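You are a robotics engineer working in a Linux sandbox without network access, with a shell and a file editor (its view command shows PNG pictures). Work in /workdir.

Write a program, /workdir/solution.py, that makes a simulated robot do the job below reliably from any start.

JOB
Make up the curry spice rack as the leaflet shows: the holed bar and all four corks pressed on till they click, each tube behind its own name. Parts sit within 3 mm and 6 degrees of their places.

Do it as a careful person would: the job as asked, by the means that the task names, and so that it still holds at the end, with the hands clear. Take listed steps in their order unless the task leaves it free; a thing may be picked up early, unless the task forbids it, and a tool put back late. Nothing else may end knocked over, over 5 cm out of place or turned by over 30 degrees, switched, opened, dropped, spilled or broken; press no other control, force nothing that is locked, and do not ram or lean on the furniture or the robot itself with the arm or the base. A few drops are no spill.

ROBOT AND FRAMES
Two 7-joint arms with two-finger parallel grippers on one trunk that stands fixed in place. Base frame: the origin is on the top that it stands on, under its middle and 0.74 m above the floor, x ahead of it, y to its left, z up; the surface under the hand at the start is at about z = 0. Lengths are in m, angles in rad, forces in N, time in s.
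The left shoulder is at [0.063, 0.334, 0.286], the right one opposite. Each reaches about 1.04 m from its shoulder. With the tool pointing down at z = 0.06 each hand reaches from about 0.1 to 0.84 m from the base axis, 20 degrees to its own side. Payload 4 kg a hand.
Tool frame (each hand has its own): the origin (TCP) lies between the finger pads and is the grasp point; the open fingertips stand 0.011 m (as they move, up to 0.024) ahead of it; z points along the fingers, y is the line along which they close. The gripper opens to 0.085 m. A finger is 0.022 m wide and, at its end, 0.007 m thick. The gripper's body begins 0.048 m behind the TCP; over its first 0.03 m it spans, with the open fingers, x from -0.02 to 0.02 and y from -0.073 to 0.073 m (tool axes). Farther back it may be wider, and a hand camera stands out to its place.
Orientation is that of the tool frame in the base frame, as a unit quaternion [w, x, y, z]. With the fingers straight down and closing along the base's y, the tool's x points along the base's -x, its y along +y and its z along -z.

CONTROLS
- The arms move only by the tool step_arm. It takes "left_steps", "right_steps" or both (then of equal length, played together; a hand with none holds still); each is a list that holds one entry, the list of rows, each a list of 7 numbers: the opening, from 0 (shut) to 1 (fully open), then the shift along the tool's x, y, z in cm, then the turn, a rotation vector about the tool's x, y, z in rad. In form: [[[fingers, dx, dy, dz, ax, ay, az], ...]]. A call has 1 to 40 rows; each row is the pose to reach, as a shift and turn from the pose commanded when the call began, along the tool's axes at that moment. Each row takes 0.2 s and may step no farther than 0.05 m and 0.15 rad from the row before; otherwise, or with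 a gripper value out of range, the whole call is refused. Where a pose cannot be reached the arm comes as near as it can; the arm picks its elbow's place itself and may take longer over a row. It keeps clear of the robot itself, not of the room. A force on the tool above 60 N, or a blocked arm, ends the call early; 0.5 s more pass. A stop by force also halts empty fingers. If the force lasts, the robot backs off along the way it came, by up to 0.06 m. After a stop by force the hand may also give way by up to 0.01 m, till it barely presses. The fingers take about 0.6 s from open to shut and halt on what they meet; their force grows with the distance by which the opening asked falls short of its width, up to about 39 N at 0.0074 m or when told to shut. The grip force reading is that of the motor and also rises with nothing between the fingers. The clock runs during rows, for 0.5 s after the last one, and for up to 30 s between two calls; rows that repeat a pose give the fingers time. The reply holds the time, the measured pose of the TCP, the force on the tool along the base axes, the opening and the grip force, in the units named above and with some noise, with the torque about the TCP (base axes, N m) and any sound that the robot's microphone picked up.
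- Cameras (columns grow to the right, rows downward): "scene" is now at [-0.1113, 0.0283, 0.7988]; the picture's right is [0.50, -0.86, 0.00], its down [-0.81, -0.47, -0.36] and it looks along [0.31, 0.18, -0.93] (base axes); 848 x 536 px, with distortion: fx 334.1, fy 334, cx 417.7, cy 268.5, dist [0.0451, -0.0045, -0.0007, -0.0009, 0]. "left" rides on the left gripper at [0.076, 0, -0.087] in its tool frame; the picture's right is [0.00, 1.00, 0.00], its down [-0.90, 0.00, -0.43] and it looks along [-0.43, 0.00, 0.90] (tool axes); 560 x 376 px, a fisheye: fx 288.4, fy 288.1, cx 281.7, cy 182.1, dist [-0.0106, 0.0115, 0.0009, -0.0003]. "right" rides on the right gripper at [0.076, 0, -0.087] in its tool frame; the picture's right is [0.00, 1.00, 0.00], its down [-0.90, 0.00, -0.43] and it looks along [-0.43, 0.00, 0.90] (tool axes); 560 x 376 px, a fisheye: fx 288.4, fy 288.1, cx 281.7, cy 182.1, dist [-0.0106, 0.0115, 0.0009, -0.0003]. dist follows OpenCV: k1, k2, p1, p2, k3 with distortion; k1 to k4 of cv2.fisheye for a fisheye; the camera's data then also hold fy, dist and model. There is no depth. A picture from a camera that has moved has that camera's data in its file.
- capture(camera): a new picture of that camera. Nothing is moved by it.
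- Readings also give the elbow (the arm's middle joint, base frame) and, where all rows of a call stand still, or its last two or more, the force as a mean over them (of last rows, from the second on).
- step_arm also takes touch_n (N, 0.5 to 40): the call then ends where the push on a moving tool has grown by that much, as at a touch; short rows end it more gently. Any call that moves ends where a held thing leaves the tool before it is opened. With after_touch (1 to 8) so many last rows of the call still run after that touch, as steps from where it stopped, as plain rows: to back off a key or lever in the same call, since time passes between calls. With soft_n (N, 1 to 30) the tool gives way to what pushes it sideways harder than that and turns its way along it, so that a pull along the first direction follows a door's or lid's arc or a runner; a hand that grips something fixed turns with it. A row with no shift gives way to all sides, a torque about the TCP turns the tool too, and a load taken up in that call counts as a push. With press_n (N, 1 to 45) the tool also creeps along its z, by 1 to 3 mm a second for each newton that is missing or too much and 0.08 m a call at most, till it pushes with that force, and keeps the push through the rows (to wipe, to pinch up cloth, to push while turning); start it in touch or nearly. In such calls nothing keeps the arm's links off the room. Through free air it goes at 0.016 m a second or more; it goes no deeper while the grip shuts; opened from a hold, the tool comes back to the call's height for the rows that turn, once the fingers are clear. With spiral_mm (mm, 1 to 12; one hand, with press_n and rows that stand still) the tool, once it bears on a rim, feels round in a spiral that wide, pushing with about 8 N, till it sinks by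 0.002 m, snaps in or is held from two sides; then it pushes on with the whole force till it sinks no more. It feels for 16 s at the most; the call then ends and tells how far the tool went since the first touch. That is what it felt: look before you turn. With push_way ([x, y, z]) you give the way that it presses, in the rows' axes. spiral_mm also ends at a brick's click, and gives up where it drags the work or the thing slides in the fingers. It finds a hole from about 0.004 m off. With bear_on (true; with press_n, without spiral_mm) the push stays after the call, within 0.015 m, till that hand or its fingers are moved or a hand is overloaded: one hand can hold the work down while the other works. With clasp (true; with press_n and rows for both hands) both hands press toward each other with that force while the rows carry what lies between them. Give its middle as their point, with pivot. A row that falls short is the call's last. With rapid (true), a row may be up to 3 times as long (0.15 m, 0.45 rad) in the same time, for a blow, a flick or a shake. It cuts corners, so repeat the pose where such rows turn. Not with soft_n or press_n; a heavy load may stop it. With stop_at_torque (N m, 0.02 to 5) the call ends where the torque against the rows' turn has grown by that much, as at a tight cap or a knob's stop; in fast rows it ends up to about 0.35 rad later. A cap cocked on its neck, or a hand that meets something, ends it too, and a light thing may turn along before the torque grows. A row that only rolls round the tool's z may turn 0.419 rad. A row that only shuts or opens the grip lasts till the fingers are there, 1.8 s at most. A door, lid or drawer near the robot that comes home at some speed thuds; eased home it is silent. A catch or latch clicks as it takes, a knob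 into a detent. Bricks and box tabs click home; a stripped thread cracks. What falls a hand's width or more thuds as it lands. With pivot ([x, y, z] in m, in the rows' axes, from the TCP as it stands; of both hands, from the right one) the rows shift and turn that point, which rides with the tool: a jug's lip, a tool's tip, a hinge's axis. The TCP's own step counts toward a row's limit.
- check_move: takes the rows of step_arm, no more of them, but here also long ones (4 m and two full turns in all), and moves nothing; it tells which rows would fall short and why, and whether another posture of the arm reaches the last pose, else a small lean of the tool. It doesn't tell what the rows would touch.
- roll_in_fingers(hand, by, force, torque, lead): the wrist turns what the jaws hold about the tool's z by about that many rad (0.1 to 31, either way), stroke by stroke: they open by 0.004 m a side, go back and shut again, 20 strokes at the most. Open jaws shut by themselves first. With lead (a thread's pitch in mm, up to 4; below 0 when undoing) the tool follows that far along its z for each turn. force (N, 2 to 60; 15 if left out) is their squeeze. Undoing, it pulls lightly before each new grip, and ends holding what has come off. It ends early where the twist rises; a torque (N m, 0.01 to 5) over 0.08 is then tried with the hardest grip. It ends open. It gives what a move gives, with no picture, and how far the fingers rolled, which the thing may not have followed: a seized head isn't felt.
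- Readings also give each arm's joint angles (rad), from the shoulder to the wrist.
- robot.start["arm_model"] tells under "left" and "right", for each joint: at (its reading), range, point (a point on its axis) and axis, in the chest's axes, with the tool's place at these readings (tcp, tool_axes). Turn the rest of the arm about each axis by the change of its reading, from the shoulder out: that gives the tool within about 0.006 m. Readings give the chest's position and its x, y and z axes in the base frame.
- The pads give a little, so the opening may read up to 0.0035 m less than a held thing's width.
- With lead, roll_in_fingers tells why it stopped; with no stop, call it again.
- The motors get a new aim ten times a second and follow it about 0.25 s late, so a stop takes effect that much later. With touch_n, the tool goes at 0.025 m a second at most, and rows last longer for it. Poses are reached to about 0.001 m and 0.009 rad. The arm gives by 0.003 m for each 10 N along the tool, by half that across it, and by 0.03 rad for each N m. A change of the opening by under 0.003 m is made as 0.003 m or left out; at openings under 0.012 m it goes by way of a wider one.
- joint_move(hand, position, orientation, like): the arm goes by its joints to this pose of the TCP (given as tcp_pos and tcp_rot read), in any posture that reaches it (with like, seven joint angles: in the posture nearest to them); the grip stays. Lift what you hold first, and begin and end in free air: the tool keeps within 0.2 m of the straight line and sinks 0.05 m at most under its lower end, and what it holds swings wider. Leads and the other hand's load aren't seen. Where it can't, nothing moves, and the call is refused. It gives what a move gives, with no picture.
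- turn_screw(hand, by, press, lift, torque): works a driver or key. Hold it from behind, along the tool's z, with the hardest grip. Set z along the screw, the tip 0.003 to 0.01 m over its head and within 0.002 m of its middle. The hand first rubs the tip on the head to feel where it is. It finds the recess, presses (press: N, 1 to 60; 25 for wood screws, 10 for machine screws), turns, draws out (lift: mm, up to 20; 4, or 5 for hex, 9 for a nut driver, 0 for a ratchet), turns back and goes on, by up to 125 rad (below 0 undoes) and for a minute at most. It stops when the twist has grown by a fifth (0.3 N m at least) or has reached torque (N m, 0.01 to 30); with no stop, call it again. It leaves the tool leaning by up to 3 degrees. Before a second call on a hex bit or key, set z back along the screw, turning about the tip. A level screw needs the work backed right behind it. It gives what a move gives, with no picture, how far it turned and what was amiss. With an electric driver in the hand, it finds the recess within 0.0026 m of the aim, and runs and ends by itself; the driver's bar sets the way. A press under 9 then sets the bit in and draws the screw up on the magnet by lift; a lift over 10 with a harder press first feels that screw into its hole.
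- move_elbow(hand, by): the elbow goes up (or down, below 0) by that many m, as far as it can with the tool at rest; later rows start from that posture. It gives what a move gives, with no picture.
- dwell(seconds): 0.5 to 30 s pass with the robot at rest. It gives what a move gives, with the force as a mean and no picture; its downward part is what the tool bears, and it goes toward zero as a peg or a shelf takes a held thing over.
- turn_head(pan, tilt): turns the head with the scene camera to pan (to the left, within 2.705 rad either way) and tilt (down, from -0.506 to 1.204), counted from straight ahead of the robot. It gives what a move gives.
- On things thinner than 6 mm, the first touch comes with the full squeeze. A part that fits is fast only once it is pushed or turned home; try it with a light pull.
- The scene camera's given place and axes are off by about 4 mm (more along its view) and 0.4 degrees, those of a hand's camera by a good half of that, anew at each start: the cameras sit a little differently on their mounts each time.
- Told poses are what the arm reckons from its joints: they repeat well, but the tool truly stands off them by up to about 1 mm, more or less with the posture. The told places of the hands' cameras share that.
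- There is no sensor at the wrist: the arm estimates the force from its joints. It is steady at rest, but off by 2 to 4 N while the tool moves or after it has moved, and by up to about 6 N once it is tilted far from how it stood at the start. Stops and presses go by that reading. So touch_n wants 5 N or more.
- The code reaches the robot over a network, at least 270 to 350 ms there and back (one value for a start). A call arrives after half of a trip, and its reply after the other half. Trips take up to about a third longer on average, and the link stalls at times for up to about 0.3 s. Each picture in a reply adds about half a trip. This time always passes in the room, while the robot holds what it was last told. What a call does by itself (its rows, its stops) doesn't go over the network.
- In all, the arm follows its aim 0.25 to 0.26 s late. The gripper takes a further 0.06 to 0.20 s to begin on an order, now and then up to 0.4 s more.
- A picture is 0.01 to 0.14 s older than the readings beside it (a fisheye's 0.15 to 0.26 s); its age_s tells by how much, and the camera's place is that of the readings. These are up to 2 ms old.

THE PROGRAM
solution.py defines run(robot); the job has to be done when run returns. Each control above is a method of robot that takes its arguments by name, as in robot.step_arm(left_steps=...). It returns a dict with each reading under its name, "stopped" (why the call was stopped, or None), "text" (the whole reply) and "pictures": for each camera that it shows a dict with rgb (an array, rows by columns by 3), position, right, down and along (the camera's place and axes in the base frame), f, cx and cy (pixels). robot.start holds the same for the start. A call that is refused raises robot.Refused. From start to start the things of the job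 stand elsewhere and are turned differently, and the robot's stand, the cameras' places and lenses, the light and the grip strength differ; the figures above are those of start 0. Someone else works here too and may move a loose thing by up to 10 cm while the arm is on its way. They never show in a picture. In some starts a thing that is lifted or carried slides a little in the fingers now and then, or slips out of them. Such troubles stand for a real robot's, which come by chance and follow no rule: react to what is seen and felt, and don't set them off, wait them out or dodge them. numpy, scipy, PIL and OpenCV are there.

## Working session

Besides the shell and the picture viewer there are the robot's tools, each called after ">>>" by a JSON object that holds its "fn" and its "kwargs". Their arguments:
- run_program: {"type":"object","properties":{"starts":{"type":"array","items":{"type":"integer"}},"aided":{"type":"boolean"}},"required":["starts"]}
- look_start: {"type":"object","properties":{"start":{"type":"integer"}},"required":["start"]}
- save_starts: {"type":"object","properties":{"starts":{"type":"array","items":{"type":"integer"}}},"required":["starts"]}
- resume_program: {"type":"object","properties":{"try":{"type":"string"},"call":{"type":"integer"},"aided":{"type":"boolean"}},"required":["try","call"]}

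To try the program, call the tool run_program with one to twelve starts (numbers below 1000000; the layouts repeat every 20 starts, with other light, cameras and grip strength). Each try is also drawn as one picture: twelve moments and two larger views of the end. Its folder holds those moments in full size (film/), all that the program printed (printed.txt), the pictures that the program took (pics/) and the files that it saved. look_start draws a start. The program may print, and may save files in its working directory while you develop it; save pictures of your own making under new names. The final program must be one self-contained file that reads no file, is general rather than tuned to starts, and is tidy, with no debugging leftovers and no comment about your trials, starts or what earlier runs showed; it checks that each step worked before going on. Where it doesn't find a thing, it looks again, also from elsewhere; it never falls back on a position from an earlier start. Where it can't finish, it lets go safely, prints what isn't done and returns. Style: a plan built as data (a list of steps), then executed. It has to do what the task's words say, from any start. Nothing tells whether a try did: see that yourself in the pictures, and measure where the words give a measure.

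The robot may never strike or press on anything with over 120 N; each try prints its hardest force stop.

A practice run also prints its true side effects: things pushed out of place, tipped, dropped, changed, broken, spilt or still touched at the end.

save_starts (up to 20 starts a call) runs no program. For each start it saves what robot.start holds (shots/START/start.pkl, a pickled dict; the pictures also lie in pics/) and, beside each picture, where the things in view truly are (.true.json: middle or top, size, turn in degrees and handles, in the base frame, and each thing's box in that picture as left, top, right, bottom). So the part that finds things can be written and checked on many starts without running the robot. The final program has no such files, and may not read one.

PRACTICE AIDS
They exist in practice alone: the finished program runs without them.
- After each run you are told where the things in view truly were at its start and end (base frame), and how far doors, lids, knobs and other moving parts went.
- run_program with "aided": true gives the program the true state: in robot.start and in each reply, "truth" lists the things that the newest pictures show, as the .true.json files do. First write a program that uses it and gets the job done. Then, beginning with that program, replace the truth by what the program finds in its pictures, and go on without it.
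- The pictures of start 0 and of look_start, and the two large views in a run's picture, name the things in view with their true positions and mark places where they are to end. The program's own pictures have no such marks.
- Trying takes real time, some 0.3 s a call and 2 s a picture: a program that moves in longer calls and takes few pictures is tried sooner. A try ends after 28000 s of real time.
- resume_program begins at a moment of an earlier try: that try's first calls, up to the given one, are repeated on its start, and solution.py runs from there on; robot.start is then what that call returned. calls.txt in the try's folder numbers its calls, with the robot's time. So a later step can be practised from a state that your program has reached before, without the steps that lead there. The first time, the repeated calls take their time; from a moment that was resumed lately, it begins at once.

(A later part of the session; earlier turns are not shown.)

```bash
        raise Setback(f"no hand can take the {seat.name} as it lies")

    # ---- putting

    def seat_for(self, name, spice):
        if name == "bar":
            return Thing(name, None, frame(POST_TOP * UP), self.rack)
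        if name == "tube":
            place = (HOLE_X[SPICES.index(spice)], 0, POCKET_FLOOR)
            return Thing(spice, None, frame(place), self.rack)
        return Thing(name, None, frame((TUBE_HEIGHT - PLUG_HEIGHT) * UP), *self.table.named(spice))

    def part_on(self, seat):
        return next((p for p in self.table.named(seat.name) if p.holder is seat.holder), None)

    def measure_load(self, hand, view):
        """Measures how the load sits in the fingers, in which it may have slid or swung."""
        part, hold = hand.load, self.grasp.hold
        others, pads = self.table.others([part]), apply(hold, HANDLING[part.name].height * UP)
        slides = np.arange(0, 0.028 if part.name in SPICES else 0.011, 0.0025)
        before = part.local  # DEV
        for swings in ((0,), (-0.05, 0.05, -0.1, 0.1, -0.17, 0.17)):
            fits = []
            for swing, slide in itertools.product(swings, slides):
                start = shifted(about(pads, frame(pitch=swing)) @ hold, -slide * hand.pose[2, :3])
                part.local = start
                match = fit([view], [part], others, IN_FINGERS, pads)
                fits.append((match - 0.03 * (slide > 0), part.local))
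            match, part.local = max(fits, key=lambda pair: pair[0])
            log('held', part, match, hold, np.round([f[0] for f in fits[:12]], 2))  # DEV
            if match > GOOD_MATCH:
                return
        part.local = hold
        raise Setback(f"the {part.name} doesn't show in the fingers as it should")

    def look_at_seat(self, hand):
        view, before = hand.look(), self.rack.place
        if not self.table.measure(view, self.rack):
            self.rack.doubtful = True
        if self.rack.doubtful or norm(self.rack.place - before) > 0.015:
            raise Setback("the rack is no longer where it was")
        return view

    def stations(self, hand, seat):
        """Two poses of the load beside its seat, high and low, that leave the rack in sight."""
        part, options = hand.load, []
        low = HANDLING[part.name].entry + 0.022
        top = max(hull[:, 2].max() for p in self.table.family(self.rack) for hull in p.hulls())
        high = max(low, top + 0.025 - seat.place[2])
        for (cost, turn), y, z in itertools.product(
                seatings(self.table, hand, part, part.local, seat),
                (-0.06, 0.06, -0.035, 0.035), (low, low + 0.05)):
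            poses = [frame((0, y, max(z, high)), turn), frame((0, y, z), turn),
                     frame(z * UP, turn), frame(yaw=turn)]
            tools = [seat.pose @ pose @ inv(part.local) for pose in poses]
            if min(self.rig.gap(hand, tool) for tool in tools[:3]) > 0.01:
                cost += (hand.strain(tools[1]) + 40 * (z - abs(y))
                         + 4 * norm((tools[0] - hand.aim)[:2, 3]))
                options.append((cost, poses, tools))
        for cost, poses, tools in sorted(options, key=lambda option: option[0])[:20]:
            if np.isfinite(cost) and hand.can_follow(self.rig.way(hand, tools[0]) + tools[1:]):
                return poses[:2]
        raise Setback(f"the {hand.name} hand can't bring the {part.name} to its seat")

    def put(self, hand, seat):
        """Puts the hand's load on its seat, by sight from beside it and then by touch."""
        part, handling = hand.load, HANDLING[seat.name]
        high, low = self.stations(hand, seat)

        def tool(pose):
            return seat.pose @ pose @ inv(part.local)

        self.rig.travel(hand, tool(high))
        self.measure_load(hand, self.look_at_seat(hand))
        for x, y in AIMS:
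            for _ in range(4):
                hand.follow([tool(low)], 0.02)
                self.measure_load(hand, self.look_at_seat(hand))
                if hand.is_at(tool(low), 0.003):
                    break
            hand.follow([tool(frame((x, y, low[2, 3]), yaw_of(low)))], 0.02)
            clicks = hand.clicks
            touched = hand.feel(tool(frame((x, y, -0.006), yaw_of(low))), 0.003)
            short = part.place[2] - seat.place[2]
            log('short', round(short * 1000, 1), touched, hand.force)  # DEV
            if hand.clicks > clicks:
                self.clicked.add(part)
            if part in self.clicked or (touched and short < (0.008 if part.name == "cork" else 0.005)):
                hand.let_go(handling.width + FINGER_ROOM)
                part.local, part.holder, part.doubtful = seat.local, seat.holder, False
                hand.shift(0.045 * UP)
                return
            hand.shift((low[2, 3] - short) * UP)
        raise Setback(f"the {part.name} doesn't go onto its seat")

    def unseat(self, part, reason):
        part.local, part.holder, part.doubtful = part.pose, None, True
        self.clicked.discard(part)
        raise Setback(f"the {part.name} {reason}")

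    def over_top(self, part):
        """Brings a hand over a fitted part. Gives it, and its pose on the part to press."""
        top = 2 * apply(inv(part.pose), part.middle)
        options = []
        for hand, spin, lean in itertools.product(self.rig.hands, ACROSS_ROW, LEANS):
            pose = tool_pose(top + 0.011 * abs(np.sin(lean)) * UP, spin, lean)
            pose = pose @ frame((-0.008 * np.sign(lean), 0, -tip_reach(0)))
            tool = part.pose @ pose
            cost = pose_cost(self.table, hand, tool, 0.03 * UP, 0, [part])
            options.append((cost + 10 * abs(lean) + norm(hand.polar(tool) - hand.polar(hand.aim)),
                            hand, pose))
        _, hand, pose = min(options, key=lambda option: option[0])
        above = shifted(part.pose @ pose, 0.03 * UP)
        if hand.is_at(above, 0.03):
            hand.follow([above])
        else:
            self.rig.travel(hand, above)
        return hand, pose

    # ---- the steps of the plan

    def get_ready(self):
        for hand in self.rig.hands:
            hand.unwind()
        view = self.rig.scene_view()
        self.table.take_stock(view)
        while len(self.table.named("tin")) < len(SPICES) and self.table.discover(view, "tin"):
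            pass

    def calibrate(self, camera):
        if camera == "scene":
            self.rig.calibrate_scene(self.rack)
            self.calibrated = True
        else:
            self.survey("rack")
            self.rig.calibrate_hand(self.rig.hands[camera == "right"], self.rack)

    def fit(self, name, spice=None):
        """Puts a part on its seat, and sees that it is there."""
        seat = self.seat_for(name, spice)
        if not self.part_on(seat):
            self.fetch(seat)
        if self.part_on(seat):
            return
        hand, part = self.grasp.hand, self.grasp.part
        try:
            self.put(hand, seat)
        except Setback as setback:
            log('SETBACK', 'once', setback)  # DEV
            if hand.load is None or self.rack.doubtful:
                raise
            self.put(hand, seat)
        met = EdgeMatch(self.look_at_seat(hand), [part], self.table.others([part]), 4)
        log('seated', part, np.mean((abs(met.errors()) < 3) & (met.weights > 0.3)), part.local)  # DEV

    def press(self, name, spice=None):
        """Presses a part down with the shut fingers, ever harder till it clicks."""
        self.fit(name, spice)
        part = self.part_on(self.seat_for(name, spice))
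        hand, pose = self.over_top(part)
        self.look_at_seat(hand)
        tool, clicks = part.pose @ pose, hand.clicks
        hand.set_fingers(0.0)
        hand.follow([shifted(tool, 0.02 * UP)])
        touched = hand.feel(shifted(tool, -0.006 * UP), 0.003)
        for force in PRESS_FORCES if touched else ():
            hand.push(force)
            log('press', force, hand.force, ((hand.pose - tool)[:3, 3] * 1000).round(1), hand.clicks - clicks)  # DEV
            if hand.clicks > clicks:
                self.clicked.add(part)
            if part in self.clicked or abs((hand.pose - tool)[2, 3]) > 0.004:
                break
        level = touched and abs((hand.pose - tool)[2, 3]) < 0.0025
        hand.shift(0.05 * UP)
        if not level:
            self.unseat(part, "isn't down on its seat")
        if part not in self.clicked:
            raise Setback(f"the {part.name} doesn't click")

    def stand_clear(self):
        self.rig.park_all()

    # ---- carrying the plan out

    def free_hands(self):
        for hand in self.rig.hands:
            if hand.load:
                self.set_down(hand)

    def attempt(self, action, *details):
        """Does a step, and begins it again after a setback. Gives the last setback, or None."""
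        for _ in range(TRIES):
            try:
                self.free_hands()
                action(self, *details)
                return None
            except (Setback, self.rig.robot.Refused) as setback:
                log('SETBACK', setback)  # DEV
                reason = setback
        return reason


Step = namedtuple("Step", "words action details", defaults=((),))
PLAN = [
    Step("find the things", Job.get_ready),
    *[Step(f"calibrate the {camera} camera", Job.calibrate, (camera,))
      for camera in ("left", "right", "scene")],
    Step("put the bar on the posts", Job.fit, ("bar",)),
    Step("press the bar on", Job.press, ("bar",)),
    *[Step(f"put the {spice} tube behind its name", Job.fit, ("tube", spice)) for spice in SPICES],
    *[Step(f"{verb} a cork on the {spice} tube", action, ("cork", spice))
      for spice in SPICES for verb, action in (("put", Job.fit), ("press", Job.press))],
    Step("take the hands clear", Job.stand_clear)]


def run(robot):
    robot = Spy(robot)  # DEV
    job = Job(robot)
    robot.job = job  # DEV
    for number, step in enumerate(PLAN):
        log('STEP', step.words)  # DEV
        setback = job.attempt(step.action, *step.details)
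        if setback:
            job.attempt(Job.stand_clear)
            print(f"Stopped, as {setback}. Not done:", "; ".join(s.words for s in PLAN[number:]))
            break
    else:
        print("The rack is made up: the bar and the four corks have clicked.")
    robot.verdict()  # DEV
EOF
cat > dev/p9_dev.py <<'EOF'


import pickle, time
TRUTH = []
CALLS = [0, 0.0]
FAULTS = {}
def log(*a):
    if len(a) >= 4 and isinstance(a[1], Thing):
        t, before = a[1], a[3]
        d = inv(before) @ t.local
        c = t.middle if t.name != 'rack' else apply(t.pose, (0, 0, .04))
        text = f'{a[0]} {t.name} q={a[2]:.2f} at {c.round(3)} d={((t.local - before)[:3, 3] * 1000).round(1)} r={np.degrees(turn_of(d)).round(1)}'
        m = [x for x in TRUTH if t.name in x['name'] and ('tin' in x['name']) == (t.name == 'tin')]
        if m and t.name != 'leaflet':
            b = min(m, key=lambda x: norm(c - x['centre']))
            text += f" ERR {((c - b['centre']) * 1000).round(1)} yaw {np.degrees(wrap(2 * (yaw_of(t.pose) - np.radians(b['yaw']))) / 2):.1f} tilt {b['tilt']}/{np.degrees(np.arccos(np.clip(t.pose[2, 2], -1, 1))):.1f}"
        a = [text, *a[4:]]
    if LOG_FILE:
        with open(LOG_FILE, 'a') as f: print(f'[{CALLS[0]} {CALLS[1]:.0f}s]', *a, file=f)
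    if not LOG_FILE or a[0] in ('SETBACK', 'DROPPED', 'REFUSED', 'VERDICT'): print(CALLS[0], *[str(x)[:110 if LOG_FILE else 999] for x in a])
LOG_FILE = None
class Spy:
    def __init__(s, r):
        global LOG_FILE
        LOG_FILE = 'log.txt'
        s.r = r; s.start = r.start; s.Refused = r.Refused; s.last = r.start; s.job = None; s.snaps = 0; s.fell = None
        s.rng = np.random.default_rng(); s.faults = dict(FAULTS)
        np.set_printoptions(suppress=True, linewidth=200)
    def verdict(s):
        s.job.rig.scene_view()
        r = [t for t in TRUTH if 'rack' in t['name']][0]
        back = inv(frame((*r['centre'][:2], 0), np.radians(r['yaw'])))
        want = [('bar', (0, 0, .076))] + [(sp + ' tube', (x, 0, .0695)) for sp, x in zip(SPICES, HOLE_X)] + [('cork', (x, 0, .127)) for x in HOLE_X]
        errs = [min([norm(apply(back, t['centre']) - p) for t in TRUTH if n in t['name']] + [9]) * 1000 for n, p in want]
        log('VERDICT', 'OK' if max(errs) < 3 and s.snaps == 5 else 'BAD', np.round(errs, 1), 'snaps', s.snaps, 'cpu', round(time.process_time()))
    def inject(s, kw):
        for h in s.job.rig.hands:
            rows = kw.get(h.name + '_steps', [[]])[0]
            if h.load and s.faults.get(h.load.name, 0) > 0 and len(rows) > 6 and 'touch_n' not in kw and s.job.grasp.grip.righting == 0 and s.rng.random() < .8:
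                s.faults[h.load.name] -= 1
                k = int(s.rng.integers(1, len(rows) + 1))
                op = (h.width + .004) / MAX_OPENING
                cut = rows[:k] + [[op] + r[1:] for r in (rows + rows[-1:] * 2)[k:k + 2]]
                cut += [cut[-1]] * 2
                s.r.step_arm(**{h.name + '_steps': [cut]})
                o = s.r.step_arm(**{h.name + '_steps': [[[0] * 7]]})
                o['stopped'] = f'injected drop at row {k} of {len(rows)}: the held thing left the tool'
                return o
    def __getattr__(s, n):
        def f(**kw):
            CALLS[0] += 1
            try: o = (n == 'step_arm' and s.job and s.inject(kw)) or getattr(s.r, n)(**kw)
            except s.Refused as e:
                log('REFUSED', n, e); raise
            if 'time_s' in o: CALLS[1] = o['time_s']; s.last = o
            if n == 'capture':
                TRUTH[:] = o.get('truth', [])
                T = s.job.table.things
                state = dict(things=[(t.name, t.local, T.index(t.holder) if t.holder in T else None if t.holder is None else 'hand', t.doubtful) for t in T],
                             mounts=[h.mount for h in s.job.rig.hands], shift=s.job.rig.scene_shift, hold=s.job.grasp and s.job.grasp.hold)
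                pickle.dump(({**{k: v for k, v in s.last.items() if k != 'pictures'}, 'state': state}, o), open(f'cap{CALLS[0]:03d}.pkl', 'wb'))
                if s.fell and kw['camera'] == 'scene':
                    log('DROPPED', s.fell, [(t['centre'], t['tilt']) for t in TRUTH if s.fell in t['name'] and 'tin' not in t['name'] and (s.fell != 'cork' or t['tilt'] > 3)]); s.fell = None
            if n == 'check_move' and 'short' in o['text']: log('CHECK', o['text'][:250])
            st = o.get('stopped')
            if st and 'left the tool' in st: s.fell = [h.load.name for h in s.job.rig.hands if h.load][:1] and [h.load.name for h in s.job.rig.hands if h.load][0]
            if st and 'as much as was asked' not in st: log('STOPPED', st)
            if o.get('heard'): log('HEARD', o['heard']); s.snaps += 'snap' in o['heard']
            return o
        return f
EOF
dev/build.sh
```

```text
(no output)
```

>>> {"fn": "run_program", "kwargs": {"starts": [1,4,9], "aided": true}}

```text
start 1: the program ran to its end; ended at 604 s after 299 calls; force stops 0; side effects: none; picture: runs/010_start1/film.png
truly, at the start (base frame, m): spice rack middle [0.252, 0.053, 0.04], turned 140.0 degrees; turmeric tube middle [0.359, -0.207, 0.063], turned -100.0 degrees; chilli tube middle [0.377, -0.104, 0.063], turned -100.0 degrees; cumin tube middle [0.35, -0.258, 0.063], turned -100.0 degrees; cardamom tube middle [0.368, -0.156, 0.063], turned -100.0 degrees; holed bar middle [0.406, 0.207, 0.006], turned 91.0 degrees; cork stopper middle [0.174, 0.258, 0.013], turned 113.0 degrees; cork stopper middle [0.287, 0.306, 0.013], turned -124.0 degrees; cork stopper middle [0.294, 0.181, 0.013], turned -157.0 degrees; cork stopper middle [0.314, 0.416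, 0.013], turned -157.0 degrees; filling block middle [0.363, -0.181, 0.015], turned -100.0 degrees; leaflet middle [0.592, 0.051, 0.133], turned -84.0 degrees; cumin storage tin middle [0.651, -0.28, 0.06], turned -96.0 degrees; chilli storage tin middle [0.654, 0.48, 0.06], turned -94.0 degrees; cardamom storage tin middle [0.652, -0.4, 0.06], turned -96.0 degrees; turmeric storage tin middle [0.663, 0.6, 0.06], turned -85.0 degrees
truly, at the end (base frame, m): spice rack middle [0.252, 0.053, 0.04], turned 140.0 degrees; turmeric tube middle [0.296, 0.016, 0.07], turned 146.0 degrees; chilli tube middle [0.267, 0.041, 0.07], turned 140.0 degrees; cumin tube middle [0.238, 0.066, 0.07], turned 140.0 degrees; cardamom tube middle [0.209, 0.09, 0.07], turned 149.0 degrees; holed bar middle [0.252, 0.053, 0.076], turned 140.0 degrees; cork stopper middle [0.238, 0.066, 0.127], turned -122.0 degrees; cork stopper middle [0.267, 0.041, 0.127], turned -135.0 degrees; cork stopper middle [0.296, 0.016, 0.127], turned -169.0 degrees; cork stopper middle [0.209, 0.09, 0.127], turned 142.0 degrees
200 SETBACK things round the cork are no longer as they were
The rack is made up: the bar and the four corks have clicked.
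299 VERDICT OK [0.  0.7 0.7 1.1 0.9 0.5 0.5 1.  0.8] snaps 5 cpu 37

start 4: the program ran to its end; ended at 685 s after 323 calls; force stops 0; side effects: none; picture: runs/010_start4/film.png
truly, at the start (base frame, m): spice rack middle [0.141, 0.022, 0.04], turned -96.0 degrees; turmeric tube middle [0.262, -0.246, 0.063], turned -123.0 degrees; chilli tube middle [0.319, -0.159, 0.063], turned -123.0 degrees; cumin tube middle [0.234, -0.29, 0.063], turned -123.0 degrees; cardamom tube middle [0.291, -0.203, 0.063], turned -123.0 degrees; holed bar middle [0.252, 0.22, 0.006], turned -85.0 degrees; cork stopper middle [0.045, -0.081, 0.013], turned 53.0 degrees; cork stopper middle [0.056, 0.2, 0.013], turned 98.0 degrees; cork stopper middle [0.345, 0.165, 0.013], turned -116.0 degrees; cork stopper middle [0.282, -0.039, 0.013], turned -30.0 degrees; cumin storage tin middle [0.501, -0.38, 0.06], turned -96.0 degrees; cardamom storage tin middle [0.502, -0.5, 0.06], turned -96.0 degrees; leaflet middle [0.484, 0.004, 0.133], turned -89.0 degrees; filling block middle [0.277, -0.225, 0.015], turned -123.0 degrees; chilli storage tin middle [0.504, 0.38, 0.06], turned -94.0 degrees
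truly, at the end (base frame, m): spice rack middle [0.141, 0.022, 0.04], turned -96.0 degrees; turmeric tube middle [0.148, 0.079, 0.07], turned -96.0 degrees; chilli tube middle [0.144, 0.041, 0.07], turned -97.0 degrees; cumin tube middle [0.139, 0.004, 0.07], turned -95.0 degrees; cardamom tube middle [0.136, -0.034, 0.07], turned -102.0 degrees; holed bar middle [0.141, 0.022, 0.076], turned -96.0 degrees; cork stopper middle [0.137, -0.035, 0.132], turned 75.0 degrees; cork stopper middle [0.139, 0.004, 0.127], turned -43.0 degrees; cork stopper middle [0.144, 0.041, 0.127], turned -48.0 degrees; cork stopper middle [0.148, 0.079, 0.127], turned -62.0 degrees
175 SETBACK things round the cork are no longer as they were
299 SETBACK the cork isn't down on its seat
316 SETBACK no hand can take the cork as it lies
317 SETBACK no hand can take the cork as it lies
318 SETBACK no hand can take the cork as it lies
319 SETBACK no hand can take the cork as it lies
320 SETBACK no hand can take the cork as it lies
321 SETBACK no hand can take the cork as it lies
322 SETBACK no hand can take the cork as it lies
Stopped, as no hand can take the cork as it lies. Not done: press a cork on the cardamom tube; take the hands clear
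323 VERDICT BAD [0.  1.2 1.1 1.  1.3 1.1 1.  0.9 5.4] snaps 4 cpu 42

start 9: the program ran to its end; ended at 629 s after 322 calls; force stops 0; side effects: none; picture: runs/010_start9/film.png
truly, at the start (base frame, m): spice rack middle [0.244, 0.138, 0.04], turned -84.0 degrees; turmeric tube middle [0.222, -0.211, 0.063], turned -106.0 degrees; chilli tube middle [0.252, -0.111, 0.063], turned -106.0 degrees; cumin tube middle [0.208, -0.261, 0.063], turned -106.0 degrees; cardamom tube middle [0.237, -0.161, 0.063], turned -106.0 degrees; holed bar middle [0.345, 0.22, 0.006], turned -99.0 degrees; cork stopper middle [0.088, 0.005, 0.013], turned -65.0 degrees; cork stopper middle [0.328, 0.008, 0.013], turned -99.0 degrees; cork stopper middle [0.176, -0.026, 0.013], turned -171.0 degrees; cork stopper middle [0.106, 0.098, 0.013], turned 111.0 degrees; leaflet middle [0.553, 0.164, 0.133], turned -96.0 degrees; cumin storage tin middle [0.601, -0.28, 0.06], turned -96.0 degrees; cardamom storage tin middle [0.602, -0.4, 0.06], turned -96.0 degrees; filling block middle [0.23, -0.186, 0.015], turned -106.0 degrees; chilli storage tin middle [0.604, 0.48, 0.06], turned -94.0 degrees
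truly, at the end (base frame, m): spice rack middle [0.245, 0.138, 0.04], turned -84.0 degrees; turmeric tube middle [0.239, 0.194, 0.07], turned -90.0 degrees; chilli tube middle [0.243, 0.156, 0.07], turned -89.0 degrees; cumin tube middle [0.247, 0.119, 0.07], turned -85.0 degrees; cardamom tube middle [0.25, 0.081, 0.07], turned -85.0 degrees; holed bar middle [0.245, 0.138, 0.076], turned -84.0 degrees; cork stopper middle [0.25, 0.081, 0.127], turned -156.0 degrees; cork stopper middle [0.243, 0.156, 0.127], turned -108.0 degrees; cork stopper middle [0.239, 0.194, 0.127], turned -165.0 degrees; cork stopper middle [0.247, 0.119, 0.127], turned 104.0 degrees
The rack is made up: the bar and the four corks have clicked.
322 VERDICT OK [0.  0.9 1.  0.5 1.1 0.7 0.9 0.1 1. ] snaps 5 cpu 36
```

```bash
cd /workdir; ls; ls dev runs; wc -l dev/p*.py; cat dev/build.sh
```

```text
dev
pics
runs
shots
solution.py
start0
dev:
base.py
build.sh
bundle.py
inhand.py
mont.py
mounts.py
ov.py
p1_geometry.py
p2_view.py
p3_hand.py
p4_world.py
p5_rig.py
p6_grasp.py
p7_job.py
p9_dev.py
show.py
t_scene.py

runs:
002_start1
003_start2
004_start2
005_start2
006_start2
007_start2
008_start0
008_start1
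008_start3
008_start4
008_start5
008_start6
008_start7
008_start8
008_start9
009_start20
009_start21
009_start22
009_start23
009_start25
009_start26
009_start28
009_start6
010_start1
010_start4
010_start9
  308 dev/p1_geometry.py
  321 dev/p2_view.py
  187 dev/p3_hand.py
  224 dev/p4_world.py
  122 dev/p5_rig.py
  161 dev/p6_grasp.py
  391 dev/p7_job.py
   70 dev/p9_dev.py
 1784 total
#!/bin/bash
cd /workdir
if [ "$1" = final ]; then cat dev/p[1-8]_*.py | grep -v '# DEV$' > solution.py; else cat dev/p[1-9]_*.py > solution.py; fi
python3 -c "import solution"
```

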